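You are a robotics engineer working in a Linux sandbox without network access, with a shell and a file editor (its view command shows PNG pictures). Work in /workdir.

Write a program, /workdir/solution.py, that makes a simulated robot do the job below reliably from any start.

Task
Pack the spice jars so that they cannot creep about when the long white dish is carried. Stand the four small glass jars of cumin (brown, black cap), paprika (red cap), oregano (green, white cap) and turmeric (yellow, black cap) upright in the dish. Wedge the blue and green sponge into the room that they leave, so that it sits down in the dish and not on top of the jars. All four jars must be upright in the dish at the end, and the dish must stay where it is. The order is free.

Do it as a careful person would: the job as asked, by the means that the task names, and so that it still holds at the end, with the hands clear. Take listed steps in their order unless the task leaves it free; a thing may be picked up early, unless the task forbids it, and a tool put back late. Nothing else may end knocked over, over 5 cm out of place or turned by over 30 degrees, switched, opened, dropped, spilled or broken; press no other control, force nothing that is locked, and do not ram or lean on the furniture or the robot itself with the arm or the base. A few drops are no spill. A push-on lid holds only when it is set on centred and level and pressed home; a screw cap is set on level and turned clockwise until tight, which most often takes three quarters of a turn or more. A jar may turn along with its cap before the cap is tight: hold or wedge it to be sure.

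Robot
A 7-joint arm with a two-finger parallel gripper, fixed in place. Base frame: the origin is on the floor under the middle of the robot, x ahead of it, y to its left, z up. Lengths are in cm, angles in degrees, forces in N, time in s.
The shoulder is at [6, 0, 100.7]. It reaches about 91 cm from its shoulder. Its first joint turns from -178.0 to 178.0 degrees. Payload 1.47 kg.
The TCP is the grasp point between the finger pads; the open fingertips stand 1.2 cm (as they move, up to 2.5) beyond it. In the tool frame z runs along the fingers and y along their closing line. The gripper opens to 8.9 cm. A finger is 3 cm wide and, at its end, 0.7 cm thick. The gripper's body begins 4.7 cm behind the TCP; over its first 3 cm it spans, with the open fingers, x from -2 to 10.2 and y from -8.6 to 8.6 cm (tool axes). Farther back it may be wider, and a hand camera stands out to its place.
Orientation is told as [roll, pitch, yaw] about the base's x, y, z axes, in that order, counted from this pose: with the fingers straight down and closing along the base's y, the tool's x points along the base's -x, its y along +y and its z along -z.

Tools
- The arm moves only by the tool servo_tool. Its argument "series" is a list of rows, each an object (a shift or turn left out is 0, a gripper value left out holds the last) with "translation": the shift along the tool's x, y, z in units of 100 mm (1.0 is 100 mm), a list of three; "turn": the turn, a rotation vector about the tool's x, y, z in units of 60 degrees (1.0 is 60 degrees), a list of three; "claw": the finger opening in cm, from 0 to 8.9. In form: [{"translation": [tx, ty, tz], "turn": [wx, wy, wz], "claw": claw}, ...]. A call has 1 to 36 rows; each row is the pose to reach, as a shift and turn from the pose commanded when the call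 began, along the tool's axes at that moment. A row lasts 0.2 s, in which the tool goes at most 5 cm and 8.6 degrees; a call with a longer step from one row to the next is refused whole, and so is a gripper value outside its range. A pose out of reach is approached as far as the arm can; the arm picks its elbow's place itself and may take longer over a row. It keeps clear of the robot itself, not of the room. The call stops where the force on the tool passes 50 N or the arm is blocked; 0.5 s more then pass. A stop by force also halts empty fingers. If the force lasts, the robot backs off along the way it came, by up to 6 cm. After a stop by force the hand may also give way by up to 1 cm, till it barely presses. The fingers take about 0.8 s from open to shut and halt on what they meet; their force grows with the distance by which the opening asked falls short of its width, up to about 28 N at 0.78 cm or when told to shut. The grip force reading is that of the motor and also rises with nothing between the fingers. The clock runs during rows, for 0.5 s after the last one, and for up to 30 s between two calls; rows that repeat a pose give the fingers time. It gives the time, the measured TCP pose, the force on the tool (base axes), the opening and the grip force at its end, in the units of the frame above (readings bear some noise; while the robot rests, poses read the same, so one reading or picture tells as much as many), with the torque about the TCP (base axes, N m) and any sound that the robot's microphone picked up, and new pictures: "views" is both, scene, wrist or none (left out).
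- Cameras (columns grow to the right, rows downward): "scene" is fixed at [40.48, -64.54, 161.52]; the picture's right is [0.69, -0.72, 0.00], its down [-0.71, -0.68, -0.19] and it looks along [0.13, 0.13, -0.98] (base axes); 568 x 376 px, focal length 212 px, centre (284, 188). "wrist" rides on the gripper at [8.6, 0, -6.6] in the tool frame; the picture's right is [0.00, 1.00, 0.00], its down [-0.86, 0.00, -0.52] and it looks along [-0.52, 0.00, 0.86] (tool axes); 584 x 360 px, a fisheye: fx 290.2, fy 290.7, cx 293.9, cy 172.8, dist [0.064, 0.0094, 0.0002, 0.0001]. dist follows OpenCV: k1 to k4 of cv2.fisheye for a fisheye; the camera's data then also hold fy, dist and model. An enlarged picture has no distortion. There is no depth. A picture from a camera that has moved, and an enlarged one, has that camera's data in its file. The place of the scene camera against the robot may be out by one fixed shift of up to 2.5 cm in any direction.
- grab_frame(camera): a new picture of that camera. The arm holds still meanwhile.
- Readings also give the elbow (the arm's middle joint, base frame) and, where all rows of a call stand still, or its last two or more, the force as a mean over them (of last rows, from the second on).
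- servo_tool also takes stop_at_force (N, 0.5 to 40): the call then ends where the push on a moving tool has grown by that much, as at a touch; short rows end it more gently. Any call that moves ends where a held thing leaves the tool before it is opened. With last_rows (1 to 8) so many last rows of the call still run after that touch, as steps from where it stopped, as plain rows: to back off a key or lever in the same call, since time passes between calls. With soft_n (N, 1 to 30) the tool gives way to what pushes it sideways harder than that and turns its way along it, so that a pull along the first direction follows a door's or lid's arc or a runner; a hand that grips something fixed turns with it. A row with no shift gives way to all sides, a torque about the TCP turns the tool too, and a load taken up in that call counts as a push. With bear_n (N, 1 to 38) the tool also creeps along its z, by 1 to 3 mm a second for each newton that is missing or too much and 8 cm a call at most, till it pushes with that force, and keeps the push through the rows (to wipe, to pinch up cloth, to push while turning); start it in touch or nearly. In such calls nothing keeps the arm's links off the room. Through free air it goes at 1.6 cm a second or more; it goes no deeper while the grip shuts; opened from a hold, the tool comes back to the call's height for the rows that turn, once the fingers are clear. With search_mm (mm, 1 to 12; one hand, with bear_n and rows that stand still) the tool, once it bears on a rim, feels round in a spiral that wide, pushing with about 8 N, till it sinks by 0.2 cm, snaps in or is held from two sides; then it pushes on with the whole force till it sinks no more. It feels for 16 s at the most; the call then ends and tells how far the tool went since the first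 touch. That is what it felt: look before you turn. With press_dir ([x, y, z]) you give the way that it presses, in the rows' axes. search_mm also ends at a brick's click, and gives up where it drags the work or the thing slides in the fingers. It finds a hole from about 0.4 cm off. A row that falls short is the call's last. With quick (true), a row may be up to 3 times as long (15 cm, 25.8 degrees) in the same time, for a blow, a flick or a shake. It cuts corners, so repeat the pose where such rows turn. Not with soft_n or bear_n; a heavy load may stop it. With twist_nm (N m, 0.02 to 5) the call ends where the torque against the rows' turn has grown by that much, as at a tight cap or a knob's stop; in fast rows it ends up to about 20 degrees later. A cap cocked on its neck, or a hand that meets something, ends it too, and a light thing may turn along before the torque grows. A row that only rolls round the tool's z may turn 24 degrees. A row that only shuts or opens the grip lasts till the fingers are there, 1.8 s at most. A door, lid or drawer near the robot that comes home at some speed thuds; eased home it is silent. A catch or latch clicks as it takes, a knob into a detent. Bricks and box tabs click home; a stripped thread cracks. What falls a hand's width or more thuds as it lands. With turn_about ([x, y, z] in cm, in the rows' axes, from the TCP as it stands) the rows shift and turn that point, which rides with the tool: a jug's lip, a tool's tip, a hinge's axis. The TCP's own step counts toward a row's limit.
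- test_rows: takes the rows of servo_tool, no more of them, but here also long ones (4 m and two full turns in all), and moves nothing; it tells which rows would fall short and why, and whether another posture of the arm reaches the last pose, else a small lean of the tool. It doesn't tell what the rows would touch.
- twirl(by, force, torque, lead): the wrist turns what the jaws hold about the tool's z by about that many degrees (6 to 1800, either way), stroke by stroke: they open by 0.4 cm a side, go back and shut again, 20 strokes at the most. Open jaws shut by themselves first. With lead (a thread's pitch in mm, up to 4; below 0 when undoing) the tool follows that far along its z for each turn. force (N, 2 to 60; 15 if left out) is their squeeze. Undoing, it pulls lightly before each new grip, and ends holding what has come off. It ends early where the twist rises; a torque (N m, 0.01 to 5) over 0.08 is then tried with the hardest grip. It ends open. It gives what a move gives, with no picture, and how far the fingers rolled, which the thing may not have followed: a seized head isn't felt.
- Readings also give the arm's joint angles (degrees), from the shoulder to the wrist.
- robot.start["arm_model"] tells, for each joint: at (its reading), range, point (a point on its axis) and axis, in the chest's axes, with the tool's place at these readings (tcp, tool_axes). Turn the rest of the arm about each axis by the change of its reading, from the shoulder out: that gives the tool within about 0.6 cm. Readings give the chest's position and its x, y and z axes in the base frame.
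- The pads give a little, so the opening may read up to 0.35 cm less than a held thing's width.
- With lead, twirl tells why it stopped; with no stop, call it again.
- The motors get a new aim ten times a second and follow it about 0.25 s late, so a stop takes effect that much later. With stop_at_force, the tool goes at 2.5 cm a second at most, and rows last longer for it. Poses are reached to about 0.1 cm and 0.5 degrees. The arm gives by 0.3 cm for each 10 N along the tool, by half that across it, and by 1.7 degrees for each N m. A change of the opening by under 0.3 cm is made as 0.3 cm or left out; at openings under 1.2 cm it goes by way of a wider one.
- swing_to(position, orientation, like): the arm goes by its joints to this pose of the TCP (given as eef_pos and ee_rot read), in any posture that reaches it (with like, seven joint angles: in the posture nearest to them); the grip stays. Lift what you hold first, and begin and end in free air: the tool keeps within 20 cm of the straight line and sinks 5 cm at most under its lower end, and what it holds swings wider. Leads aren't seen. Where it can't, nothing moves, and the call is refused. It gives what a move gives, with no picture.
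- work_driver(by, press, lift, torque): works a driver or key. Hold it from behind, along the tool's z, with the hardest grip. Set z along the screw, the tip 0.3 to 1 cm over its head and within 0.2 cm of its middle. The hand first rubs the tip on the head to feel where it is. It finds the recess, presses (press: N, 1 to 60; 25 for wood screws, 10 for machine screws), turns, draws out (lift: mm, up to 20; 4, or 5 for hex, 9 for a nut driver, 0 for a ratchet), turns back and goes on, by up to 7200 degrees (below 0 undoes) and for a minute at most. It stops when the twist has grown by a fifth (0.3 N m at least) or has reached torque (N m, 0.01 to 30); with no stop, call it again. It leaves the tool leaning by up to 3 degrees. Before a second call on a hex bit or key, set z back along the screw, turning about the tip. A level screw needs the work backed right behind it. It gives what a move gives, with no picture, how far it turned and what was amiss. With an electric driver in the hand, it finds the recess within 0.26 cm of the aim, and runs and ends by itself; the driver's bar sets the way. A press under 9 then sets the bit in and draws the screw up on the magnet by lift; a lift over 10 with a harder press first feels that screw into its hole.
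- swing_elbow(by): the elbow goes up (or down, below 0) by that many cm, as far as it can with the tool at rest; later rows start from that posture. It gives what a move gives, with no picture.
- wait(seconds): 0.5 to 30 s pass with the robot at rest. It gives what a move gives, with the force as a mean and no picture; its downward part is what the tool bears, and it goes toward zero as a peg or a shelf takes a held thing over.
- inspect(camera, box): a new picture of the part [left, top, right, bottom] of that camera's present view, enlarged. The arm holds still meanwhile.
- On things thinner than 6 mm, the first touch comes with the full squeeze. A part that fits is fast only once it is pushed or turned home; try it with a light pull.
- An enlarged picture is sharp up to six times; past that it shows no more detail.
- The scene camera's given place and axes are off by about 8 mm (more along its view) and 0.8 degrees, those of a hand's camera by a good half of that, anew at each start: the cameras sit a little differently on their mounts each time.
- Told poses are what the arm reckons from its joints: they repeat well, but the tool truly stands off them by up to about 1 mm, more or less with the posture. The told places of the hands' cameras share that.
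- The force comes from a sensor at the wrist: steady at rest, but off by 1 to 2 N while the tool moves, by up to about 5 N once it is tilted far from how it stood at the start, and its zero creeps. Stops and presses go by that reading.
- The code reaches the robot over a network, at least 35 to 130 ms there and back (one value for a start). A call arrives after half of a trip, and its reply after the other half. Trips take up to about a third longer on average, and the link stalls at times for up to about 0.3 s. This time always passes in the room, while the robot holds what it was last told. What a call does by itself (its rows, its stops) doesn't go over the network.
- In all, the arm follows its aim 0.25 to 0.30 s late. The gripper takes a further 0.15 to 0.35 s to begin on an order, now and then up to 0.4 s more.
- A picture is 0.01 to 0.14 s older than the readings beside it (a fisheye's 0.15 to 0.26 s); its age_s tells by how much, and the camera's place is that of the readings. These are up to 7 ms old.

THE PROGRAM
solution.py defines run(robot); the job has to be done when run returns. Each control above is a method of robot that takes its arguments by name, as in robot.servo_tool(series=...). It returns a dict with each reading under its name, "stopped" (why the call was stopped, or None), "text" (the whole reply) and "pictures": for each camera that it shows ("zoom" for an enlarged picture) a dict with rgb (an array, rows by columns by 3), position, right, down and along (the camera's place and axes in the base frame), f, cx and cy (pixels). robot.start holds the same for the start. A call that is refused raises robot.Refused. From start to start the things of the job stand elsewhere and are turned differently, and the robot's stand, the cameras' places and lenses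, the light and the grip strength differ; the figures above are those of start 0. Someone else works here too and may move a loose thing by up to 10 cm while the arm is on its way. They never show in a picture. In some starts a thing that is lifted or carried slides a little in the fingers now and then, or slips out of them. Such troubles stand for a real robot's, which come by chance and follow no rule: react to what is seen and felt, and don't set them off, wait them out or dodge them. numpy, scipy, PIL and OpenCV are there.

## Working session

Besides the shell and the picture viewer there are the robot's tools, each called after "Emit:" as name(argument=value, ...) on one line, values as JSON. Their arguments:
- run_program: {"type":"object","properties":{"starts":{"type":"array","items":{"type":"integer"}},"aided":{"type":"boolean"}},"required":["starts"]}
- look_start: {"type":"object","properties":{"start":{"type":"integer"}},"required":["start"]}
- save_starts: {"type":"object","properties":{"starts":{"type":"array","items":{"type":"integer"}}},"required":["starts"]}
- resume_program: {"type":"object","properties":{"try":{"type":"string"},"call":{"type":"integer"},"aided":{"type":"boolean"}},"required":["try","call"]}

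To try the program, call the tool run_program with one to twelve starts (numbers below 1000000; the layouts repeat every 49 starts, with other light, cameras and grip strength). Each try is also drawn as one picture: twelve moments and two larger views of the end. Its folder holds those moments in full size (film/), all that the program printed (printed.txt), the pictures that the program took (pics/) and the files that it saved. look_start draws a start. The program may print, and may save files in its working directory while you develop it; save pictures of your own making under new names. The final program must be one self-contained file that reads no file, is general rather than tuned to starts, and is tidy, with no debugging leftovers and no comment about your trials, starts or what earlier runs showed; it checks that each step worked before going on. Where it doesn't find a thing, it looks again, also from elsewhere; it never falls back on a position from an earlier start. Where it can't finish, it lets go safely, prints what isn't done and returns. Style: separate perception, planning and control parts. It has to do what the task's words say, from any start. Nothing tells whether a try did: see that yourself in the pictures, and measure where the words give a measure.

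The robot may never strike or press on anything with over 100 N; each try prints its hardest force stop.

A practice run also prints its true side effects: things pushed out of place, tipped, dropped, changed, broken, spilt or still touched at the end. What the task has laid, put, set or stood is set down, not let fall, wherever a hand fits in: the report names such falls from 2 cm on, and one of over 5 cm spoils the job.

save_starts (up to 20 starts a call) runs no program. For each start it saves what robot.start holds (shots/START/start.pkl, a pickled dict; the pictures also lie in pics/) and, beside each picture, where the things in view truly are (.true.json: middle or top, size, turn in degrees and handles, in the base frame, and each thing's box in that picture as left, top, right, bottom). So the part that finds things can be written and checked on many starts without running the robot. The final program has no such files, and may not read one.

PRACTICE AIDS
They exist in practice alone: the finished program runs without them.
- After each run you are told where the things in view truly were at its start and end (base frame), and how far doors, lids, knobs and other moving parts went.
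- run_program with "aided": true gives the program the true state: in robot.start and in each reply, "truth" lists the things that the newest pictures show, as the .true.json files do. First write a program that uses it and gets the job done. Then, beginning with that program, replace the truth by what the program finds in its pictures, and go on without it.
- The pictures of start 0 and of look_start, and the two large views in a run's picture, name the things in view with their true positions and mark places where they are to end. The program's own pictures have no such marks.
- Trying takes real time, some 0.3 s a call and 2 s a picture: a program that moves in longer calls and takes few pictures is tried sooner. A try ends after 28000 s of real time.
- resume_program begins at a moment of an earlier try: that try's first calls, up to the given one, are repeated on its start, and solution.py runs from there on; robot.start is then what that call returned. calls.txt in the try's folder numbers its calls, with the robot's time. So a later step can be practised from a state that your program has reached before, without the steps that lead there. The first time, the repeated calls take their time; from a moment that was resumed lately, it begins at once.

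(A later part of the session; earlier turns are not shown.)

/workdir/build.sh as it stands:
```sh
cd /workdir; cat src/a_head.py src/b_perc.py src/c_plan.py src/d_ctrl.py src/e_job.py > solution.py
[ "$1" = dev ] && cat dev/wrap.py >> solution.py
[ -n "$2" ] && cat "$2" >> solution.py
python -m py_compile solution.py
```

Emit:
run_program(starts=[80,82,83,84,85,86,87,88,99,100,102,104], aided=true)

```text
start 80: the program ran to its end; ended at 255 s after 133 calls; force stops 0; side effects: none; picture: runs/019_start80/film.png
truly, at the start (base frame, cm): spice jar middle [41.0, 40.1, 96.2], turned -45.0 degrees; slice dish top [53.2, 26.8, 91.4], turned 130.0 degrees; spice jar middle [68.7, 5.9, 96.2], turned -45.0 degrees; spice jar middle [23.7, 41.4, 96.2], turned -132.0 degrees; spice jar middle [51.9, 0.7, 96.2], turned -41.0 degrees; sponge middle [43.1, 5.5, 92.6]; dish of apple slices middle [53.2, 26.8, 91.8], turned 130.0 degrees; lid middle [51.9, 0.7, 100.8], turned -41.0 degrees; lid middle [68.7, 5.9, 100.8], turned -45.0 degrees; tea box middle [74.9, -9.6, 94.8], turned -45.0 degrees
truly, at the end (base frame, cm): spice jar middle [44.5, 33.1, 96.6], turned -54.0 degrees; slice dish top [53.2, 26.8, 91.4], turned 130.0 degrees; spice jar middle [48.3, 36.3, 96.6], turned -20.0 degrees; spice jar middle [47.5, 29.6, 96.6], turned -114.0 degrees; spice jar middle [51.3, 32.8, 96.6], turned -82.0 degrees; sponge middle [53.7, 26.2, 93.0]; dish of apple slices middle [53.2, 26.8, 91.8], turned 130.0 degrees; lid middle [51.3, 32.8, 101.2], turned -82.0 degrees; lid middle [47.5, 29.6, 101.2], turned -114.0 degrees; lid middle [48.3, 36.3, 101.2], turned -20.0 degrees; lid middle [44.5, 33.1, 101.2], turned -54.0 degrees
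Done: the four jars stand in the dish and the sponge is wedged in behind them.

start 82: the program ran to its end; ended at 276 s after 142 calls; force stops 0; side effects: none; picture: runs/019_start82/film.png
truly, at the start (base frame, cm): spice jar middle [48.1, 54.7, 96.2], turned -44.0 degrees; slice dish top [63.2, 37.5, 91.4], turned 108.0 degrees; spice jar middle [78.1, 22.4, 96.2], turned -45.0 degrees; spice jar middle [36.4, 52.3, 96.2], turned -38.0 degrees; spice jar middle [66.0, 8.3, 96.2], turned -142.0 degrees; sponge middle [40.4, 42.5, 92.6]; dish of apple slices middle [63.2, 37.5, 91.8], turned 108.0 degrees; lid middle [36.4, 52.3, 100.8], turned -38.0 degrees; lid middle [48.1, 54.7, 100.8], turned -44.0 degrees
truly, at the end (base frame, cm): spice jar middle [57.5, 46.8, 96.6], turned -65.0 degrees; slice dish top [63.1, 37.5, 91.4], turned 108.0 degrees; spice jar middle [62.3, 48.3, 96.6], turned -21.0 degrees; spice jar middle [58.9, 42.4, 96.6], turned -3.0 degrees; spice jar middle [63.8, 43.8, 96.6], turned -145.0 degrees; sponge middle [63.3, 36.8, 93.0]; dish of apple slices middle [63.1, 37.5, 91.8], turned 108.0 degrees; lid middle [58.9, 42.4, 101.2], turned -3.0 degrees; lid middle [57.5, 46.8, 101.2], turned -65.0 degrees; lid middle [63.8, 43.8, 101.2], turned -145.0 degrees; lid middle [62.3, 48.3, 101.2], turned -21.0 degrees
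Moving the jar: it slipped; trying anew.
Done: the four jars stand in the dish and the sponge is wedged in behind them.

start 83: the program ran to its end; ended at 266 s after 126 calls; force stops 0; side effects: none; picture: runs/019_start83/film.png
truly, at the start (base frame, cm): spice jar middle [35.9, 53.6, 96.2], turned -45.0 degrees; slice dish top [52.7, 43.2, 91.4], turned 40.0 degrees; spice jar middle [53.9, 25.9, 96.2], turned -131.0 degrees; spice jar middle [20.3, 45.2, 96.2], turned 129.0 degrees; spice jar middle [46.8, 13.9, 96.2], turned 42.0 degrees; sponge middle [33.3, 20.4, 92.6]; dish of apple slices middle [52.7, 43.2, 91.8], turned 40.0 degrees; lid middle [46.8, 13.9, 100.8], turned 42.0 degrees; lid middle [53.9, 25.9, 100.8], turned -131.0 degrees; lid middle [20.3, 45.2, 100.8], turned 129.0 degrees; lid middle [35.9, 53.6, 100.8], turned -45.0 degrees; tea box middle [69.8, 3.8, 94.8], turned -45.0 degrees
truly, at the end (base frame, cm): spice jar middle [46.3, 34.6, 96.6], turned -65.0 degrees; slice dish top [52.7, 43.2, 91.4], turned 40.0 degrees; spice jar middle [43.1, 38.3, 96.6], turned -44.0 degrees; spice jar middle [46.5, 41.3, 96.6], turned 101.0 degrees; spice jar middle [50.0, 37.6, 96.6], turned 25.0 degrees; sponge middle [53.3, 43.8, 93.0]; dish of apple slices middle [52.7, 43.2, 91.8], turned 40.0 degrees; lid middle [50.0, 37.6, 101.2], turned 25.0 degrees; lid middle [46.5, 41.3, 101.2], turned 101.0 degrees; lid middle [46.3, 34.6, 101.2], turned -65.0 degrees; lid middle [43.1, 38.3, 101.2], turned -44.0 degrees
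Done: the four jars stand in the dish and the sponge is wedged in behind them.

start 84: the program ran to its end; ended at 252 s after 132 calls; force stops 0; side effects: none; picture: runs/019_start84/film.png
truly, at the start (base frame, cm): spice jar middle [28.9, 52.8, 96.2], turned 46.0 degrees; slice dish top [56.1, 27.2, 91.4], turned -101.0 degrees; spice jar middle [65.7, 13.5, 96.2], turned -39.0 degrees; spice jar middle [35.9, 37.6, 96.2], turned -39.0 degrees; spice jar middle [47.5, -0.8, 96.2], turned -136.0 degrees; sponge middle [37.8, 12.9, 92.6]; dish of apple slices middle [56.1, 27.2, 91.8], turned -101.0 degrees; lid middle [35.9, 37.6, 100.8], turned -39.0 degrees; lid middle [28.9, 52.8, 100.8], turned 46.0 degrees
truly, at the end (base frame, cm): spice jar middle [51.8, 17.4, 96.6], turned -39.0 degrees; slice dish top [56.1, 27.2, 91.4], turned -100.0 degrees; spice jar middle [56.7, 16.7, 96.6], turned -34.0 degrees; spice jar middle [52.6, 22.0, 96.6], turned -5.0 degrees; spice jar middle [57.6, 21.2, 96.6], turned -98.0 degrees; sponge middle [56.3, 28.2, 93.0]; dish of apple slices middle [56.1, 27.2, 91.8], turned -100.0 degrees; lid middle [57.6, 21.2, 101.2], turned -98.0 degrees; lid middle [52.6, 22.0, 101.2], turned -5.0 degrees; lid middle [56.7, 16.7, 101.2], turned -34.0 degrees; lid middle [51.8, 17.4, 101.2], turned -39.0 degrees; tea box middle [71.3, -4.8, 94.8], turned -45.0 degrees
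Moving the jar: something is not where it was; trying anew.
Done: the four jars stand in the dish and the sponge is wedged in behind them.

start 85: the program ran to its end; ended at 294 s after 149 calls; force stops 0; side effects: none; picture: runs/019_start85/film.png
truly, at the start (base frame, cm): spice jar middle [36.5, 40.7, 96.2], turned -46.0 degrees; slice dish top [52.2, 25.1, 91.4], turned -14.0 degrees; spice jar middle [71.8, 1.5, 96.2], turned -129.0 degrees; spice jar middle [33.0, 34.0, 96.2], turned -131.0 degrees; spice jar middle [55.3, -5.3, 96.2], turned -45.0 degrees; sponge middle [45.9, -2.5, 92.6]; dish of apple slices middle [52.2, 25.1, 91.8], turned -14.0 degrees; lid middle [55.3, -5.3, 100.8], turned -45.0 degrees; lid middle [33.0, 34.0, 100.8], turned -131.0 degrees; lid middle [71.8, 1.5, 100.8], turned -129.0 degrees; lid middle [36.5, 40.7, 100.8], turned -46.0 degrees; tea box middle [73.1, -11.4, 94.8], turned -45.0 degrees
truly, at the end (base frame, cm): spice jar middle [41.3, 25.2, 96.6], turned -14.0 degrees; slice dish top [52.1, 25.0, 91.4], turned -14.0 degrees; spice jar middle [42.6, 30.0, 96.6], turned -111.0 degrees; spice jar middle [47.2, 29.0, 96.6], turned -157.0 degrees; spice jar middle [45.8, 24.1, 96.6], turned -51.0 degrees; sponge middle [52.9, 24.8, 93.0]; dish of apple slices middle [52.1, 25.0, 91.8], turned -14.0 degrees; lid middle [45.8, 24.1, 101.2], turned -51.0 degrees; lid middle [47.2, 29.0, 101.2], turned -157.0 degrees; lid middle [41.3, 25.2, 101.2], turned -14.0 degrees; lid middle [42.6, 30.0, 101.2], turned -111.0 degrees
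Done: the four jars stand in the dish and the sponge is wedged in behind them.

start 86: the program ran to its end; ended at 265 s after 137 calls; force stops 0; side effects: none; picture: runs/019_start86/film.png
truly, at the start (base frame, cm): spice jar middle [33.8, 52.4, 96.2], turned -139.0 degrees; slice dish top [45.0, 28.2, 91.4], turned 11.0 degrees; spice jar middle [63.4, 7.7, 96.2], turned 51.0 degrees; spice jar middle [21.4, 30.1, 96.2], turned -137.0 degrees; spice jar middle [46.3, 1.4, 96.2], turned -45.0 degrees; sponge middle [29.3, 10.8, 92.6]; dish of apple slices middle [45.0, 28.2, 91.8], turned 11.0 degrees; lid middle [21.4, 30.1, 100.8], turned -137.0 degrees; lid middle [33.8, 52.4, 100.8], turned -139.0 degrees
truly, at the end (base frame, cm): spice jar middle [35.1, 23.8, 96.6], turned -162.0 degrees; slice dish top [44.9, 28.3, 91.4], turned 11.0 degrees; spice jar middle [34.3, 28.7, 96.6], turned 122.0 degrees; spice jar middle [39.5, 24.7, 96.6], turned 124.0 degrees; spice jar middle [38.7, 29.7, 96.6], turned -25.0 degrees; sponge middle [45.7, 28.5, 93.0]; dish of apple slices middle [44.9, 28.3, 91.8], turned 11.0 degrees; lid middle [39.5, 24.7, 101.2], turned 124.0 degrees; lid middle [38.7, 29.7, 101.2], turned -25.0 degrees; lid middle [35.1, 23.8, 101.2], turned -162.0 degrees; lid middle [34.3, 28.7, 101.2], turned 122.0 degrees; tea box middle [64.2, -4.7, 94.8], turned -45.0 degrees
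Done: the four jars stand in the dish and the sponge is wedged in behind them.

start 87: the program ran to its end; ended at 267 s after 125 calls; force stops 0; side effects: none; picture: runs/019_start87/film.png
truly, at the start (base frame, cm): spice jar middle [77.0, -5.7, 96.2], turned -90.0 degrees; slice dish top [76.8, -30.4, 91.4], turned 117.0 degrees; spice jar middle [72.4, -49.4, 96.2], turned -90.0 degrees; spice jar middle [59.0, -12.2, 96.2], turned -7.0 degrees; spice jar middle [49.6, -46.2, 96.2], turned 173.0 degrees; sponge middle [58.7, -35.1, 92.6]; dish of apple slices middle [76.8, -30.4, 91.8], turned 117.0 degrees; lid middle [49.6, -46.2, 100.8], turned 173.0 degrees; lid middle [59.0, -12.2, 100.8], turned -7.0 degrees
truly, at the end (base frame, cm): spice jar middle [79.7, -40.9, 96.6], turned -100.0 degrees; slice dish top [76.9, -30.5, 91.4], turned 118.0 degrees; spice jar middle [84.1, -38.7, 96.6], turned -80.0 degrees; spice jar middle [81.8, -34.3, 96.6], turned -10.0 degrees; spice jar middle [77.4, -36.9, 96.6], turned 162.0 degrees; sponge middle [76.4, -29.7, 93.0]; dish of apple slices middle [76.9, -30.5, 91.8], turned 118.0 degrees; lid middle [77.4, -36.9, 101.2], turned 162.0 degrees; lid middle [81.8, -34.3, 101.2], turned -10.0 degrees; lid middle [79.7, -40.9, 101.2], turned -100.0 degrees; lid middle [84.1, -38.7, 101.2], turned -80.0 degrees
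Done: the four jars stand in the dish and the sponge is wedged in behind them.

start 88: the program ran to its end; ended at 267 s after 132 calls; force stops 0; side effects: none; picture: runs/019_start88/film.png
truly, at the start (base frame, cm): spice jar middle [30.8, 44.0, 96.2], turned -129.0 degrees; slice dish top [50.9, 37.4, 91.4], turned -135.0 degrees; spice jar middle [56.8, 10.7, 96.2], turned 47.0 degrees; spice jar middle [20.9, 40.4, 96.2], turned -45.0 degrees; spice jar middle [42.2, 12.4, 96.2], turned 44.0 degrees; sponge middle [25.0, 28.2, 92.6]; dish of apple slices middle [50.9, 37.4, 91.8], turned -135.0 degrees; lid middle [20.9, 40.4, 100.8], turned -45.0 degrees; lid middle [30.8, 44.0, 100.8], turned -129.0 degrees; lid middle [42.2, 12.4, 100.8], turned 44.0 degrees
truly, at the end (base frame, cm): spice jar middle [45.3, 28.3, 96.6], turned 131.0 degrees; slice dish top [50.9, 37.4, 91.4], turned -135.0 degrees; spice jar middle [41.9, 31.8, 96.6], turned 80.0 degrees; spice jar middle [48.6, 31.5, 96.6], turned -78.0 degrees; spice jar middle [45.1, 35.1, 96.6], turned 115.0 degrees; sponge middle [51.5, 38.0, 93.0]; dish of apple slices middle [50.9, 37.4, 91.8], turned -135.0 degrees; lid middle [48.6, 31.5, 101.2], turned -78.0 degrees; lid middle [45.1, 35.1, 101.2], turned 115.0 degrees; lid middle [45.3, 28.3, 101.2], turned 131.0 degrees; lid middle [41.9, 31.8, 101.2], turned 80.0 degrees; tea box middle [66.4, 0.1, 94.8], turned -45.0 degrees
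Done: the four jars stand in the dish and the sponge is wedged in behind them.

start 99: the program ran to its end; ended at 281 s after 143 calls; force stops 0; side effects: none; picture: runs/019_start99/film.png
truly, at the start (base frame, cm): spice jar middle [42.3, 56.0, 96.2], turned -135.0 degrees; slice dish top [59.9, 30.8, 91.4], turned 80.0 degrees; spice jar middle [66.3, 7.7, 96.2], turned 138.0 degrees; spice jar middle [34.2, 35.5, 96.2], turned -45.0 degrees; spice jar middle [53.5, 10.6, 96.2], turned -132.0 degrees; sponge middle [37.0, 21.9, 92.6]; dish of apple slices middle [59.9, 30.8, 91.8], turned 80.0 degrees; lid middle [34.2, 35.5, 100.8], turned -45.0 degrees; lid middle [42.3, 56.0, 100.8], turned -135.0 degrees; lid middle [53.5, 10.6, 100.8], turned -132.0 degrees
truly, at the end (base frame, cm): spice jar middle [60.6, 20.1, 96.6], turned -175.0 degrees; slice dish top [59.9, 30.8, 91.4], turned 80.0 degrees; spice jar middle [55.7, 20.9, 96.6], turned 109.0 degrees; spice jar middle [61.4, 24.6, 96.6], turned -59.0 degrees; spice jar middle [56.6, 25.4, 96.6], turned -63.0 degrees; sponge middle [60.0, 31.5, 93.0]; dish of apple slices middle [59.9, 30.8, 91.8], turned 80.0 degrees; lid middle [56.6, 25.4, 101.2], turned -63.0 degrees; lid middle [61.4, 24.6, 101.2], turned -59.0 degrees; lid middle [55.7, 20.9, 101.2], turned 109.0 degrees; lid middle [60.6, 20.1, 101.2], turned -175.0 degrees; tea box middle [79.7, -4.8, 94.8], turned -45.0 degrees
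Done: the four jars stand in the dish and the sponge is wedged in behind them.

start 100: the program ran to its end; ended at 268 s after 127 calls; force stops 0; side effects: none; picture: runs/019_start100/film.png
truly, at the start (base frame, cm): spice jar middle [64.7, 44.9, 96.2], turned -136.0 degrees; slice dish top [74.6, 29.9, 91.4], turned 50.0 degrees; spice jar middle [83.6, 12.3, 96.2], turned 43.0 degrees; spice jar middle [45.4, 47.7, 96.2], turned 49.0 degrees; spice jar middle [74.0, 0.5, 96.2], turned 48.0 degrees; sponge middle [62.4, 10.2, 92.6]; dish of apple slices middle [74.6, 29.9, 91.8], turned 50.0 degrees; lid middle [45.4, 47.7, 100.8], turned 49.0 degrees; lid middle [64.7, 44.9, 100.8], turned -136.0 degrees
truly, at the end (base frame, cm): spice jar middle [79.8, 39.3, 96.6], turned -174.0 degrees; slice dish top [74.7, 29.9, 91.4], turned 50.0 degrees; spice jar middle [83.5, 36.3, 96.6], turned 60.0 degrees; spice jar middle [80.6, 32.9, 96.6], turned 26.0 degrees; spice jar middle [76.6, 36.0, 96.6], turned 89.0 degrees; sponge middle [74.3, 29.5, 93.0]; dish of apple slices middle [74.7, 29.9, 91.8], turned 50.0 degrees; lid middle [76.5, 36.0, 101.2], turned 89.0 degrees; lid middle [80.6, 32.9, 101.2], turned 26.0 degrees; lid middle [79.8, 39.3, 101.2], turned -174.0 degrees; lid middle [83.5, 36.3, 101.2], turned 60.0 degrees
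Done: the four jars stand in the dish and the sponge is wedged in behind them.

start 102: the program ran to its end; ended at 263 s after 139 calls; force stops 0; side effects: none; picture: runs/019_start102/film.png
truly, at the start (base frame, cm): spice jar middle [53.0, 46.0, 96.2], turned -37.0 degrees; slice dish top [53.2, 26.1, 91.4], turned -39.0 degrees; spice jar middle [80.9, 3.4, 96.2], turned 136.0 degrees; spice jar middle [33.5, 34.8, 96.2], turned -45.0 degrees; spice jar middle [54.3, 1.6, 96.2], turned -48.0 degrees; sponge middle [49.0, 10.5, 92.6]; dish of apple slices middle [53.2, 26.1, 91.8], turned -39.0 degrees; lid middle [54.3, 1.6, 100.8], turned -49.0 degrees; lid middle [33.5, 34.8, 100.8], turned -45.0 degrees
truly, at the end (base frame, cm): spice jar middle [46.8, 34.7, 96.6], turned -41.0 degrees; slice dish top [53.3, 26.2, 91.4], turned -39.0 degrees; spice jar middle [43.7, 30.9, 96.6], turned 143.0 degrees; spice jar middle [47.2, 27.8, 96.6], turned 3.0 degrees; spice jar middle [50.4, 31.8, 96.6], turned -80.0 degrees; sponge middle [53.9, 25.6, 93.0]; dish of apple slices middle [53.3, 26.2, 91.8], turned -39.0 degrees; lid middle [47.2, 27.8, 101.2], turned 3.0 degrees; lid middle [50.4, 31.8, 101.2], turned -80.0 degrees; lid middle [43.7, 30.9, 101.2], turned 143.0 degrees; lid middle [46.8, 34.7, 101.2], turned -41.0 degrees
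Done: the four jars stand in the dish and the sponge is wedged in behind them.

start 104: the program ran to its end; ended at 262 s after 133 calls; force stops 0; side effects: none; picture: runs/019_start104/film.png
truly, at the start (base frame, cm): spice jar middle [43.5, 44.8, 96.2], turned -48.0 degrees; slice dish top [48.4, 21.7, 91.4], turned -129.0 degrees; spice jar middle [76.3, 4.9, 96.2], turned -143.0 degrees; spice jar middle [41.8, 30.3, 96.2], turned 133.0 degrees; spice jar middle [67.7, 0.0, 96.2], turned -45.0 degrees; sponge middle [54.7, 7.1, 92.6]; dish of apple slices middle [48.4, 21.7, 91.8], turned -129.0 degrees; lid middle [43.5, 44.8, 100.8], turned -48.0 degrees; lid middle [41.8, 30.3, 100.8], turned 133.0 degrees
truly, at the end (base frame, cm): spice jar middle [46.7, 15.4, 96.6], turned -56.0 degrees; slice dish top [48.4, 21.6, 91.4], turned -129.0 degrees; spice jar middle [40.0, 14.9, 96.6], turned -123.0 degrees; spice jar middle [42.8, 18.7, 96.6], turned -179.0 degrees; spice jar middle [43.8, 11.8, 96.6], turned -73.0 degrees; sponge middle [49.0, 22.2, 93.0]; dish of apple slices middle [48.4, 21.6, 91.8], turned -129.0 degrees; lid middle [46.7, 15.4, 101.2], turned -56.0 degrees; lid middle [42.8, 18.7, 101.2], turned -179.0 degrees; lid middle [43.8, 11.8, 101.2], turned -73.0 degrees; lid middle [40.0, 14.9, 101.2], turned -123.0 degrees
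Moving the jar: something is not where it was; trying anew.
Done: the four jars stand in the dish and the sponge is wedged in behind them.
```

```bash
cd /workdir && python dev/brief.py 019; for s in 84 104; do echo "--- $s"; grep -n -B7 -A14 'not where it was' runs/019_start$s/dev.log | cut -c1-220; done
```

```text
019_start100 ~ ~ F ~ F F pJ pJ pJ pJ wS [Done] | elbow 113 j3 31 maxerr 0.43 (([0.76, 0.01]), (-29.8), ([-0.24, -0.16])) True
019_start102 ~ F F ~ F pJ pJ pJ pJ wS [Done] | elbow 118 j3 62 maxerr 0.25  (([ 0.84, -0.1 ]), (30.2), ([-0.11, -0.03])) True
019_start104 ~ ~ F F ~ F pJ pJ pJ pJ U [something is not where it was] pJ wS [Done] | elbow 119 j3 46 maxerr 0.46 (([ 0.72, -0.05]), (-29.1), ([-0.15, -0.11])) True
019_start80 ~ F F ~ F pJ pJ pJ pJ wS [Done] | elbow 121 j3 76 maxerr 0.24  (([ 0.77, -0.07]), (30.5), ([-0.13, -0.05])) True
019_start82 ~ ~ F F F pJ pJ pJ [it slipped] pJ pJ wS [Done] | elbow 119 j3 31 maxerr 0.31  (([0.72, 0.  ]), (-30.3), ([-0.11,  0.02])) True
019_start83 ~ ~ F ~ F ~ F pJ pJ pJ pJ wS [Done] | elbow 117 j3 65 maxerr 0.15 (([0.88, 0.08]), (29.4), ([-0.12, -0.12])) True
019_start84 ~ ~ F F ~ F pJ pJ pJ U [something is not where it was] pJ pJ wS [Done] | elbow 119 j3 50 maxerr 0.24 (([0.95, 0.11]), (29.6), ([-0.17, -0.06])) True
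019_start85 ~ ~ ~ F F ~ F pJ pJ pJ pJ wS [Done] | elbow 122 j3 87 maxerr 0.2  (([0.78, 0.13]), (-29.3), ([-0.21, -0.09])) True
019_start86 ~ ~ F F ~ F pJ pJ pJ pJ wS ~ [Done] | elbow 109 j3 48 maxerr 0.33 (([ 0.65, -0.01]), (30.9), ([-0.12, -0.06])) True
019_start87 ~ ~ F F F pJ pJ pJ pJ wS U [Done] | elbow 112 j3 37 maxerr 0.4 .5 (([0.98, 0.08]), (27.5), ([-0.32, -0.21])) True
019_start88 ~ ~ F ~ F ~ F pJ pJ pJ pJ wS [Done] | elbow 120 j3 44 maxerr 0.22 (([ 0.83, -0.05]), (-30.1), ([-0.14, -0.12])) True
019_start99 ~ ~ F F ~ F pJ pJ pJ pJ wS [Done] | elbow 119 j3 71 maxerr 0.24 (([0.74, 0.09]), (30.4), ([-0.26, -0.1 ])) True
--- 84
95-  #63 t127 servo n3 p[51.71, 17.4, 107.42] g5.28 gf0.1 F[-0.2, 0.1, -0.5] e130 j[33, 2, -13]  
96-  #64 t129 servo n9 p[50.93, 22.08, 116.51] g8.9 gf0.2 F[0.4, 0.1, 0.2] e130 j[40, -18, -11]  
97-see 20 j0.13 j0.03 j0.16 j0.18 d0.11/0.4 s0.16/0.3 c0.18/0.4 | unch []  j:0.94 j:0.99 j:1.00 c:1.00 d:0.89 0.1s
98-STATE [[-10.28, -2.36], [-10.48, 2.61]] dish [56.08 27.3 ] 79.6  False
99-== pack jar [35.8 37.7 98.6 51.7  0. ] -> [52.6 22.1 99.  85.3  0. ] cost 0.5 0.4s
100-  #65 t132 servo n8 p[35.75, 37.73, 107.45] g7.55 gf0.0 F[-0.1, 0.1, -0.3] e130 j[51, 0, 1]  
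101-see 21 j0.04 j0.03 j0.16 j0.18 d0.11/0.4 s0.16/0.3 | unch ['d'] UPSET j:1.00 d:1.00 0.0s
102:>>> Moving the jar: something is not where it was; trying anew.
103-  #66 t133 servo n1 p[35.76, 37.72, 107.46] g7.55 gf0.1 F[-0.2, 0.1, -0.3] e130 j[51, 0, 1]  
104-  #67 t135 servo n7 p[51.69, 24.96, 112.46] g8.9 gf0.0 F[0.3, 0.1, 0.3] e130 j[42, -15, -12]  
105-see 22 j0.04 j0.03 j0.16 j0.18 d0.09/0.4 s0.16/0.3 c0.18/0.4 | unch []  d:1.00 0.0s
106-STATE [[-10.23, -2.4], [-10.43, 2.57]] dish [56.03 27.26] 79.6  False
107-== pack jar [35.9 37.6 98.6 51.5  0. ] -> [52.5 22.  99.  85.3  0. ] cost 0.5 0.5s
108-  #68 t137 servo n7 p[35.81, 37.65, 107.52] g7.55 gf0.1 F[-0.1, 0.1, -0.3] e130 j[52, 0, -1]  
109-see 23 j0.03 j0.03 j0.16 j0.18 d0.09/0.4 s0.16/0.3 | unch []  j:1.00 d:1.00 0.0s
110-  #69 t142 servo n18 p[35.94, 37.6, 98.55] g7.55 gf0.0 F[-0.2, 0.3, -0.2] e130 j[51, 1, 0]  
111-drop jar [35.92 37.62]
112-  #70 t144 servo n3 p[35.91, 37.64, 98.61] g4.61 gf27.4 F[-0.5, 0.0, -0.3] e130 j[51, 2, 0]  
113-  #71 t145 servo n4 p[35.92, 37.63, 101.81] g4.61 gf27.4 F[-0.3, 0.0, -2.0] e130 j[51, 1, 0]  
114-  #72 t147 servo n5 p[45.23, 30.21, 101.84] g4.61 gf27.8 F[-0.4, 0.4, -1.8] e130 j[43, 4, -6]  
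115-  #73 t148 servo n2 p[48.78, 27.47, 101.85] g4.61 gf28.2 F[-0.2, 0.4, -2.0] e129 j[40, 6, -7]  
116-  #74 t148 servo n1 p[49.59, 26.7, 101.82] g4.61 gf27.7 F[-0.3, 0.3, -1.8] e129 j[39, 7, -8]  
--- 104
133-  #94 t176 servo n3 p[46.83, 15.46, 107.51] g5.29 gf0.0 F[0.3, 0.1, -0.5] e130 j[42, -9, -20]  
134-  #95 t178 servo n7 p[42.02, 17.03, 116.54] g8.88 gf0.0 F[1.4, 0.4, -0.7] e127 j[38, -39, -9]  
135-see 23 j0.22 j0.16 j0.11 j0.15 d0.16/-0.1 s0.20/0.2 | unch []  j:0.67 j:1.00 j:1.00 j:0.81 s:1.00 d:1.00 0.1s
136-STATE [[-10.3, -2.38], [-10.62, 2.5], [-5.92, 2.5]] dish [48.54 21.53] 51.1  False
137-== pack jar [41.9 30.1 98.6 40.   0. ] -> [44.1 20.  99.  92.7  0. ] cost 3.5 1.4s
138-  #96 t182 servo n7 p[41.88, 30.09, 107.52] g7.58 gf0.0 F[0.1, -0.1, 0.1] e130 j[46, -2, -6]  
139-see 24 j0.19 j0.16 j0.11 j0.15 d0.16/-0.1 s0.20/0.2 | unch ['d'] UPSET j:0.93 d:1.00 0.0s
140:>>> Moving the jar: something is not where it was; trying anew.
141-  #97 t182 servo n1 p[41.86, 30.07, 107.52] g7.58 gf0.0 F[0.1, -0.2, 0.1] e130 j[46, -2, -6]  
142-  #98 t184 servo n7 p[44.09, 19.22, 112.49] g8.88 gf0.0 F[0.4, 0.3, -0.5] e128 j[40, -34, -10]  
143-see 25 j0.22 j0.10 j0.11 j0.19 d0.30/0.0 s0.22/0.1 | unch []  j:0.92 j:1.00 j:0.73 s:1.00 d:1.00 0.1s
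144-STATE [[-10.58, -2.39], [-10.73, 2.42], [-6.02, 2.47]] dish [48.69 21.55] 51.0  False
145-== pack jar [42.  30.1 98.6 40.   0. ] -> [44.2 20.  99.  92.6  0. ] cost 3.4 1.4s
146-  #99 t188 servo n7 p[41.99, 30.17, 107.47] g7.55 gf0.0 F[0.2, -0.2, -0.1] e130 j[47, -2, -7]  
147-see 26 j0.21 j0.10 j0.11 j0.19 d0.46/0.3 s0.22/0.1 | unch []  j:0.92 d:1.00 0.0s
148-  #100 t192 servo n18 p[42.01, 30.17, 98.57] g7.55 gf0.1 F[0.1, 0.1, 0.0] e130 j[46, -1, -6]  
149-drop jar [41.98 30.2 ]
150-  #101 t195 servo n3 p[42.01, 30.18, 98.62] g4.55 gf27.7 F[-0.2, 0.5, 0.1] e130 j[46, -1, -6]  
151-  #102 t196 servo n4 p[41.92, 30.18, 101.85] g4.55 gf28.0 F[0.0, 0.5, -1.6] e130 j[46, -2, -6]  
152-  #103 t198 servo n4 p[43.78, 26.38, 101.77] g4.55 gf28.1 F[-0.3, 0.5, -1.5] e130 j[44, -3, -8]  
153-  #104 t198 servo n2 p[44.44, 25.05, 101.81] g4.55 gf28.1 F[0.3, -0.1, -1.5] e130 j[43, -4, -9]  
154-  #105 t200 servo n2 p[45.1, 23.72, 101.82] g4.55 gf27.6 F[0.2, 0.4, -1.6] e130 j[42, -4, -10]  
```

View /workdir/runs/019_start104/film.png

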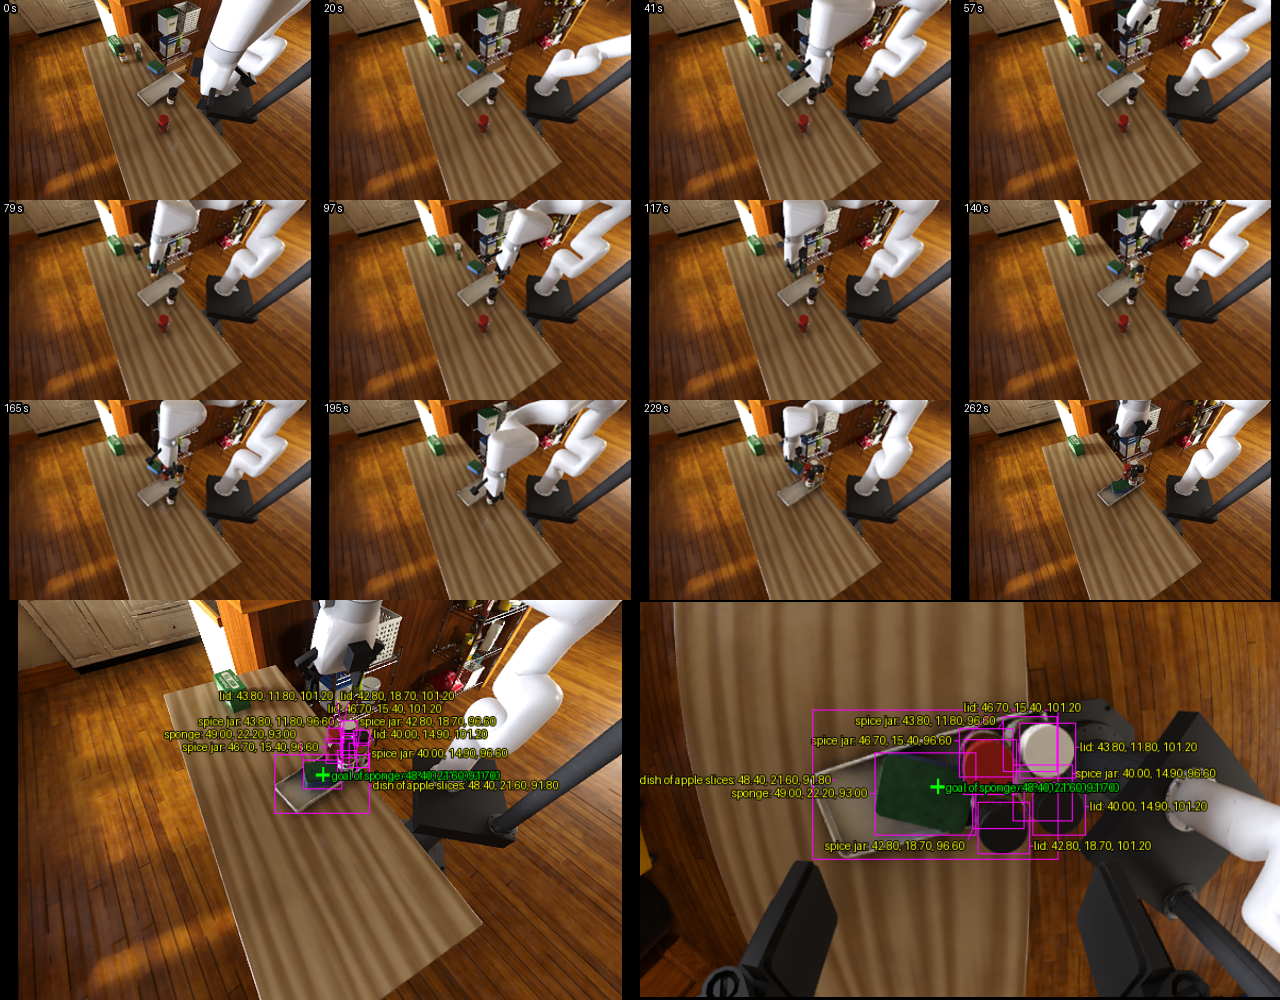

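```bash
cd /workdir && sh build.sh && grep -n -i -E 'truth|pickle|open\(|dev|debug' solution.py | grep -v -i 'develop' ; wc -l solution.py; cp solution.py tmp/solution_v1.py; tail -12 solution.py
```

```text
1675 solution.py
        raise Trouble("too many steps have gone wrong")


def run(robot):
    job = Job(robot)
    try:
        job.do()
        print("Done: the four jars stand in the dish and the sponge is wedged in behind them.")
    except (Trouble, robot.Refused) as trouble:
        print(f"Not done: {trouble}. {len(job.packed())} of {JAR_COUNT} jars are packed and the sponge is not wedged.")
        job.porter.set_aside()
        job.porter.let_go()
```

Emit:
run_program(starts=[40,41,42,43,44,45,46,47,48])

```text
start 40: the program ran to its end; ended at 355 s after 144 calls; force stops 0; side effects: none; picture: runs/020_start40/film.png
truly, at the start (base frame, cm): spice jar middle [55.1, 63.0, 96.2], turned 131.0 degrees; slice dish top [78.8, 31.6, 91.4], turned -136.0 degrees; spice jar middle [80.7, 18.0, 96.2], turned -45.0 degrees; spice jar middle [47.4, 44.8, 96.2], turned 43.0 degrees; spice jar middle [70.3, 11.1, 96.2], turned -42.0 degrees; sponge middle [56.5, 17.9, 92.6]; dish of apple slices middle [78.8, 31.6, 91.8], turned -136.0 degrees; lid middle [70.3, 11.1, 100.8], turned -42.0 degrees; lid middle [47.4, 44.8, 100.8], turned 43.0 degrees
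truly, at the end (base frame, cm): spice jar middle [84.7, 41.0, 96.6], turned 127.0 degrees; slice dish top [78.9, 31.8, 91.4], turned -136.0 degrees; spice jar middle [87.8, 37.6, 96.6], turned -24.0 degrees; spice jar middle [81.5, 37.9, 96.6], turned 5.0 degrees; spice jar middle [84.9, 34.1, 96.6], turned -14.0 degrees; sponge middle [78.5, 31.4, 93.0]; dish of apple slices middle [78.9, 31.8, 91.8], turned -136.0 degrees; lid middle [81.5, 37.9, 101.2], turned 5.0 degrees; lid middle [84.9, 34.1, 101.2], turned -14.0 degrees; lid middle [84.7, 41.0, 101.2], turned 127.0 degrees; lid middle [87.8, 37.6, 101.2], turned -24.0 degrees; tea box middle [86.9, 2.4, 94.8], turned -45.0 degrees
Moving the jar: something is not where it was; trying anew.
Done: the four jars stand in the dish and the sponge is wedged in behind them.

start 41: the program ran to its end; ended at 312 s after 148 calls; force stops 0; side effects: none; picture: runs/020_start41/film.png
truly, at the start (base frame, cm): spice jar middle [68.7, 20.4, 96.2], turned -88.0 degrees; slice dish top [65.4, -15.8, 91.4], turned -26.0 degrees; spice jar middle [59.9, -34.4, 96.2], turned -90.0 degrees; spice jar middle [46.0, 17.1, 96.2], turned 94.0 degrees; spice jar middle [38.1, -25.5, 96.2], turned -176.0 degrees; sponge middle [45.7, 1.6, 92.6]; dish of apple slices middle [65.4, -15.8, 91.8], turned -26.0 degrees; lid middle [46.0, 17.1, 100.8], turned 94.0 degrees; lid middle [38.1, -25.5, 100.8], turned -176.0 degrees
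truly, at the end (base frame, cm): spice jar middle [54.9, -13.3, 96.6], turned -121.0 degrees; slice dish top [65.4, -15.7, 91.4], turned -26.0 degrees; spice jar middle [57.2, -8.9, 96.6], turned -3.0 degrees; spice jar middle [61.3, -10.8, 96.6], turned 55.0 degrees; spice jar middle [59.3, -15.6, 96.6], turned 151.0 degrees; sponge middle [66.3, -16.2, 93.0]; dish of apple slices middle [65.4, -15.7, 91.8], turned -26.0 degrees; lid middle [59.3, -15.6, 101.2], turned 151.0 degrees; lid middle [61.3, -10.8, 101.2], turned 55.0 degrees; lid middle [54.9, -13.3, 101.2], turned -121.0 degrees; lid middle [57.2, -8.9, 101.2], turned -3.0 degrees; tea box middle [53.2, -49.8, 94.8], turned -90.0 degrees
Moving the sponge: it did not come down on the ground; trying anew.
Done: the four jars stand in the dish and the sponge is wedged in behind them.

start 42: the program ran to its end; ended at 279 s after 153 calls; force stops 0; side effects: none; picture: runs/020_start42/film.png
truly, at the start (base frame, cm): spice jar middle [37.9, 34.5, 96.2], turned 135.0 degrees; slice dish top [52.5, 21.5, 91.4], turned -55.0 degrees; spice jar middle [62.0, -0.8, 96.2], turned -45.0 degrees; spice jar middle [21.8, 27.7, 96.2], turned 128.0 degrees; spice jar middle [39.8, -4.3, 96.2], turned 131.0 degrees; sponge middle [22.8, 13.9, 92.6]; dish of apple slices middle [52.5, 21.5, 91.8], turned -55.0 degrees; lid middle [39.8, -4.3, 100.8], turned 131.0 degrees; lid middle [62.0, -0.8, 100.8], turned -45.0 degrees; lid middle [21.8, 27.7, 100.8], turned 128.0 degrees; lid middle [37.9, 34.5, 100.8], turned 135.0 degrees; tea box middle [68.2, -16.4, 94.8], turned -45.0 degrees
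truly, at the end (base frame, cm): spice jar middle [48.4, 31.5, 96.6], turned 144.0 degrees; slice dish top [52.5, 21.5, 91.4], turned -55.0 degrees; spice jar middle [44.5, 28.7, 96.6], turned -8.0 degrees; spice jar middle [47.0, 24.9, 96.6], turned 152.0 degrees; spice jar middle [51.1, 27.8, 96.6], turned 94.0 degrees; sponge middle [52.9, 21.0, 93.0]; dish of apple slices middle [52.5, 21.5, 91.8], turned -55.0 degrees; lid middle [51.1, 27.8, 101.2], turned 94.0 degrees; lid middle [47.0, 24.9, 101.2], turned 152.0 degrees; lid middle [48.4, 31.5, 101.2], turned 144.0 degrees; lid middle [44.5, 28.7, 101.2], turned -8.0 degrees
Done: the four jars stand in the dish and the sponge is wedged in behind them.

start 43: the program ran to its end; ended at 259 s after 126 calls; force stops 0; side effects: none; picture: runs/020_start43/film.png
truly, at the start (base frame, cm): spice jar middle [45.8, 52.0, 96.2], turned -45.0 degrees; slice dish top [62.7, 23.6, 91.4], turned -137.0 degrees; spice jar middle [73.5, 17.8, 96.2], turned -45.0 degrees; spice jar middle [38.4, 43.2, 96.2], turned -42.0 degrees; spice jar middle [63.8, 9.0, 96.2], turned -129.0 degrees; sponge middle [53.6, 39.5, 92.6]; dish of apple slices middle [62.7, 23.6, 91.8], turned -137.0 degrees; lid middle [38.4, 43.2, 100.8], turned -42.0 degrees; lid middle [45.8, 52.0, 100.8], turned -45.0 degrees; lid middle [63.8, 9.0, 100.8], turned -129.0 degrees
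truly, at the end (base frame, cm): spice jar middle [56.8, 14.5, 96.6], turned -132.0 degrees; slice dish top [62.8, 23.5, 91.4], turned -137.0 degrees; spice jar middle [53.4, 18.0, 96.6], turned -39.0 degrees; spice jar middle [56.8, 21.4, 96.6], turned -8.0 degrees; spice jar middle [60.2, 17.6, 96.6], turned -105.0 degrees; sponge middle [63.4, 24.0, 93.0]; dish of apple slices middle [62.8, 23.5, 91.8], turned -137.0 degrees; lid middle [60.2, 17.6, 101.2], turned -105.0 degrees; lid middle [56.8, 21.4, 101.2], turned -8.0 degrees; lid middle [56.8, 14.5, 101.2], turned -132.0 degrees; lid middle [53.4, 18.0, 101.2], turned -39.0 degrees; tea box middle [79.7, 2.2, 94.8], turned -45.0 degrees
Done: the four jars stand in the dish and the sponge is wedged in behind them.

start 44: the program ran to its end; ended at 282 s after 136 calls; force stops 0; side effects: none; picture: runs/020_start44/film.png
truly, at the start (base frame, cm): spice jar middle [41.1, 53.1, 96.2], turned 142.0 degrees; slice dish top [65.8, 26.4, 91.4], turned -104.0 degrees; spice jar middle [77.7, 10.8, 96.2], turned -129.0 degrees; spice jar middle [27.7, 34.4, 96.2], turned 45.0 degrees; spice jar middle [54.9, 3.9, 96.2], turned -136.0 degrees; sponge middle [48.2, 10.3, 92.6]; dish of apple slices middle [65.8, 26.4, 91.8], turned -104.0 degrees; lid middle [27.7, 34.4, 100.8], turned 45.0 degrees; lid middle [41.1, 53.1, 100.8], turned 142.0 degrees
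truly, at the end (base frame, cm): spice jar middle [65.7, 37.3, 96.6], turned 82.0 degrees; slice dish top [65.8, 26.5, 91.4], turned -103.0 degrees; spice jar middle [70.7, 36.1, 96.6], turned -108.0 degrees; spice jar middle [69.6, 31.4, 96.6], turned -37.0 degrees; spice jar middle [64.7, 32.7, 96.6], turned -71.0 degrees; sponge middle [65.5, 25.6, 93.0]; dish of apple slices middle [65.8, 26.5, 91.8], turned -103.0 degrees; lid middle [64.7, 32.7, 101.2], turned -71.0 degrees; lid middle [69.6, 31.4, 101.2], turned -37.0 degrees; lid middle [65.7, 37.3, 101.2], turned 82.0 degrees; lid middle [70.7, 36.1, 101.2], turned -108.0 degrees; tea box middle [80.1, -4.5, 94.8], turned -45.0 degrees
Done: the four jars stand in the dish and the sponge is wedged in behind them.

start 45: the program ran to its end; ended at 302 s after 166 calls; force stops 0; side effects: none; picture: runs/020_start45/film.png
truly, at the start (base frame, cm): spice jar middle [26.2, 63.3, 96.2], turned 139.0 degrees; slice dish top [36.1, 40.6, 91.4], turned -83.0 degrees; spice jar middle [51.0, 17.5, 96.2], turned 137.0 degrees; spice jar middle [14.5, 46.8, 96.2], turned -45.0 degrees; spice jar middle [39.4, 15.1, 96.2], turned 51.0 degrees; sponge middle [19.3, 30.8, 92.6]; dish of apple slices middle [36.1, 40.6, 91.8], turned -83.0 degrees; lid middle [39.4, 15.1, 100.8], turned 51.0 degrees; lid middle [51.0, 17.5, 100.8], turned 137.0 degrees; lid middle [14.5, 46.8, 100.8], turned -45.0 degrees; lid middle [26.2, 63.3, 100.8], turned 139.0 degrees; tea box middle [60.0, 6.5, 94.8], turned -45.0 degrees
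truly, at the end (base frame, cm): spice jar middle [39.6, 30.5, 96.6], turned 112.0 degrees; slice dish top [36.0, 40.6, 91.4], turned -84.0 degrees; spice jar middle [34.7, 29.9, 96.6], turned 112.0 degrees; spice jar middle [34.2, 34.5, 96.6], turned -33.0 degrees; spice jar middle [39.2, 35.2, 96.6], turned 83.0 degrees; sponge middle [35.9, 41.5, 93.0]; dish of apple slices middle [36.0, 40.6, 91.8], turned -84.0 degrees; lid middle [39.2, 35.2, 101.2], turned 83.0 degrees; lid middle [34.2, 34.5, 101.2], turned -33.0 degrees; lid middle [39.6, 30.5, 101.2], turned 112.0 degrees; lid middle [34.7, 29.9, 101.2], turned 112.0 degrees; tea box middle [60.0, 6.5, 94.8], turned -45.0 degrees
Moving the jar: it slipped; trying anew.
Done: the four jars stand in the dish and the sponge is wedged in behind them.

start 46: the program ran to its end; ended at 262 s after 132 calls; force stops 0; side effects: none; picture: runs/020_start46/film.png
truly, at the start (base frame, cm): spice jar middle [49.1, 57.6, 96.2], turned -137.0 degrees; slice dish top [64.8, 35.8, 91.4], turned 3.0 degrees; spice jar middle [79.3, 23.6, 96.2], turned -45.0 degrees; spice jar middle [34.1, 56.0, 96.2], turned -136.0 degrees; spice jar middle [67.7, 14.2, 96.2], turned -45.0 degrees; sponge middle [54.4, 17.1, 92.6]; dish of apple slices middle [64.8, 35.8, 91.8], turned 3.0 degrees; lid middle [34.1, 56.0, 100.8], turned -136.0 degrees; lid middle [49.1, 57.6, 100.8], turned -137.0 degrees
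truly, at the end (base frame, cm): spice jar middle [75.3, 33.9, 96.6], turned -135.0 degrees; slice dish top [64.9, 35.9, 91.4], turned 3.0 degrees; spice jar middle [75.3, 39.1, 96.6], turned -33.0 degrees; spice jar middle [70.5, 38.8, 96.6], turned 153.0 degrees; spice jar middle [70.7, 33.8, 96.6], turned -51.0 degrees; sponge middle [64.0, 35.8, 93.0]; dish of apple slices middle [64.9, 35.9, 91.8], turned 3.0 degrees; lid middle [70.7, 33.8, 101.2], turned -51.0 degrees; lid middle [70.5, 38.8, 101.2], turned 153.0 degrees; lid middle [75.3, 33.9, 101.2], turned -135.0 degrees; lid middle [75.3, 39.1, 101.2], turned -33.0 degrees; tea box middle [85.5, 8.0, 94.8], turned -45.0 degrees
Done: the four jars stand in the dish and the sponge is wedged in behind them.

start 47: the program ran to its end; ended at 285 s after 140 calls; force stops 0; side effects: none; picture: runs/020_start47/film.png
truly, at the start (base frame, cm): spice jar middle [39.7, 45.6, 96.2], turned -134.0 degrees; slice dish top [44.4, 27.6, 91.4], turned 24.0 degrees; spice jar middle [66.8, 11.8, 96.2], turned -139.0 degrees; spice jar middle [23.9, 30.3, 96.2], turned -45.0 degrees; spice jar middle [44.4, 7.1, 96.2], turned -133.0 degrees; sponge middle [26.6, 14.4, 92.6]; dish of apple slices middle [44.4, 27.6, 91.8], turned 24.0 degrees; lid middle [23.9, 30.3, 100.8], turned -45.0 degrees; lid middle [39.7, 45.6, 100.8], turned -134.0 degrees
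truly, at the end (base frame, cm): spice jar middle [33.8, 25.6, 96.6], turned -90.0 degrees; slice dish top [44.4, 27.6, 91.4], turned 24.0 degrees; spice jar middle [35.9, 21.1, 96.6], turned -114.0 degrees; spice jar middle [40.1, 22.9, 96.6], turned -128.0 degrees; spice jar middle [38.0, 27.5, 96.6], turned -109.0 degrees; sponge middle [45.1, 27.9, 93.0]; dish of apple slices middle [44.4, 27.6, 91.8], turned 24.0 degrees; lid middle [40.1, 22.9, 101.2], turned -128.0 degrees; lid middle [38.0, 27.5, 101.2], turned -109.0 degrees; lid middle [35.9, 21.1, 101.2], turned -114.0 degrees; lid middle [33.8, 25.6, 101.2], turned -90.0 degrees
Done: the four jars stand in the dish and the sponge is wedged in behind them.

start 48: the program ran to its end; ended at 360 s after 188 calls; force stops 0; side effects: none; picture: runs/020_start48/film.png
truly, at the start (base frame, cm): spice jar middle [37.5, 43.7, 96.2], turned -45.0 degrees; slice dish top [58.8, 20.7, 91.4], turned -150.0 degrees; spice jar middle [65.2, 9.5, 96.2], turned -45.0 degrees; spice jar middle [28.0, 41.3, 96.2], turned 129.0 degrees; spice jar middle [46.2, 1.9, 96.2], turned 142.0 degrees; sponge middle [37.5, 28.0, 92.6]; dish of apple slices middle [58.8, 20.7, 91.8], turned -150.0 degrees; lid middle [46.2, 1.9, 100.8], turned 142.0 degrees; lid middle [65.2, 9.5, 100.8], turned -45.0 degrees; tea box middle [71.4, -6.1, 94.8], turned -45.0 degrees; lid middle [37.5, 43.7, 100.8], turned -45.0 degrees; lid middle [28.0, 41.3, 100.8], turned 129.0 degrees
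truly, at the end (base frame, cm): spice jar middle [43.6, 10.3, 96.6], turned -145.0 degrees; slice dish top [51.3, 17.9, 91.4], turned -149.0 degrees; spice jar middle [41.0, 14.5, 96.6], turned -31.0 degrees; spice jar middle [47.5, 12.7, 96.6], turned 89.0 degrees; spice jar middle [44.9, 17.1, 96.6], turned -141.0 degrees; sponge middle [51.9, 18.3, 93.0]; dish of apple slices middle [51.3, 17.9, 91.8], turned -149.0 degrees; lid middle [47.5, 12.7, 101.2], turned 89.0 degrees; lid middle [44.9, 17.1, 101.2], turned -141.0 degrees; lid middle [43.6, 10.3, 101.2], turned -145.0 degrees; lid middle [41.0, 14.5, 101.2], turned -31.0 degrees; tea box middle [71.4, -6.1, 94.8], turned -45.0 degrees
Moving the jar: something is not where it was; trying anew.
Done: the four jars stand in the dish and the sponge is wedged in behind them.
```

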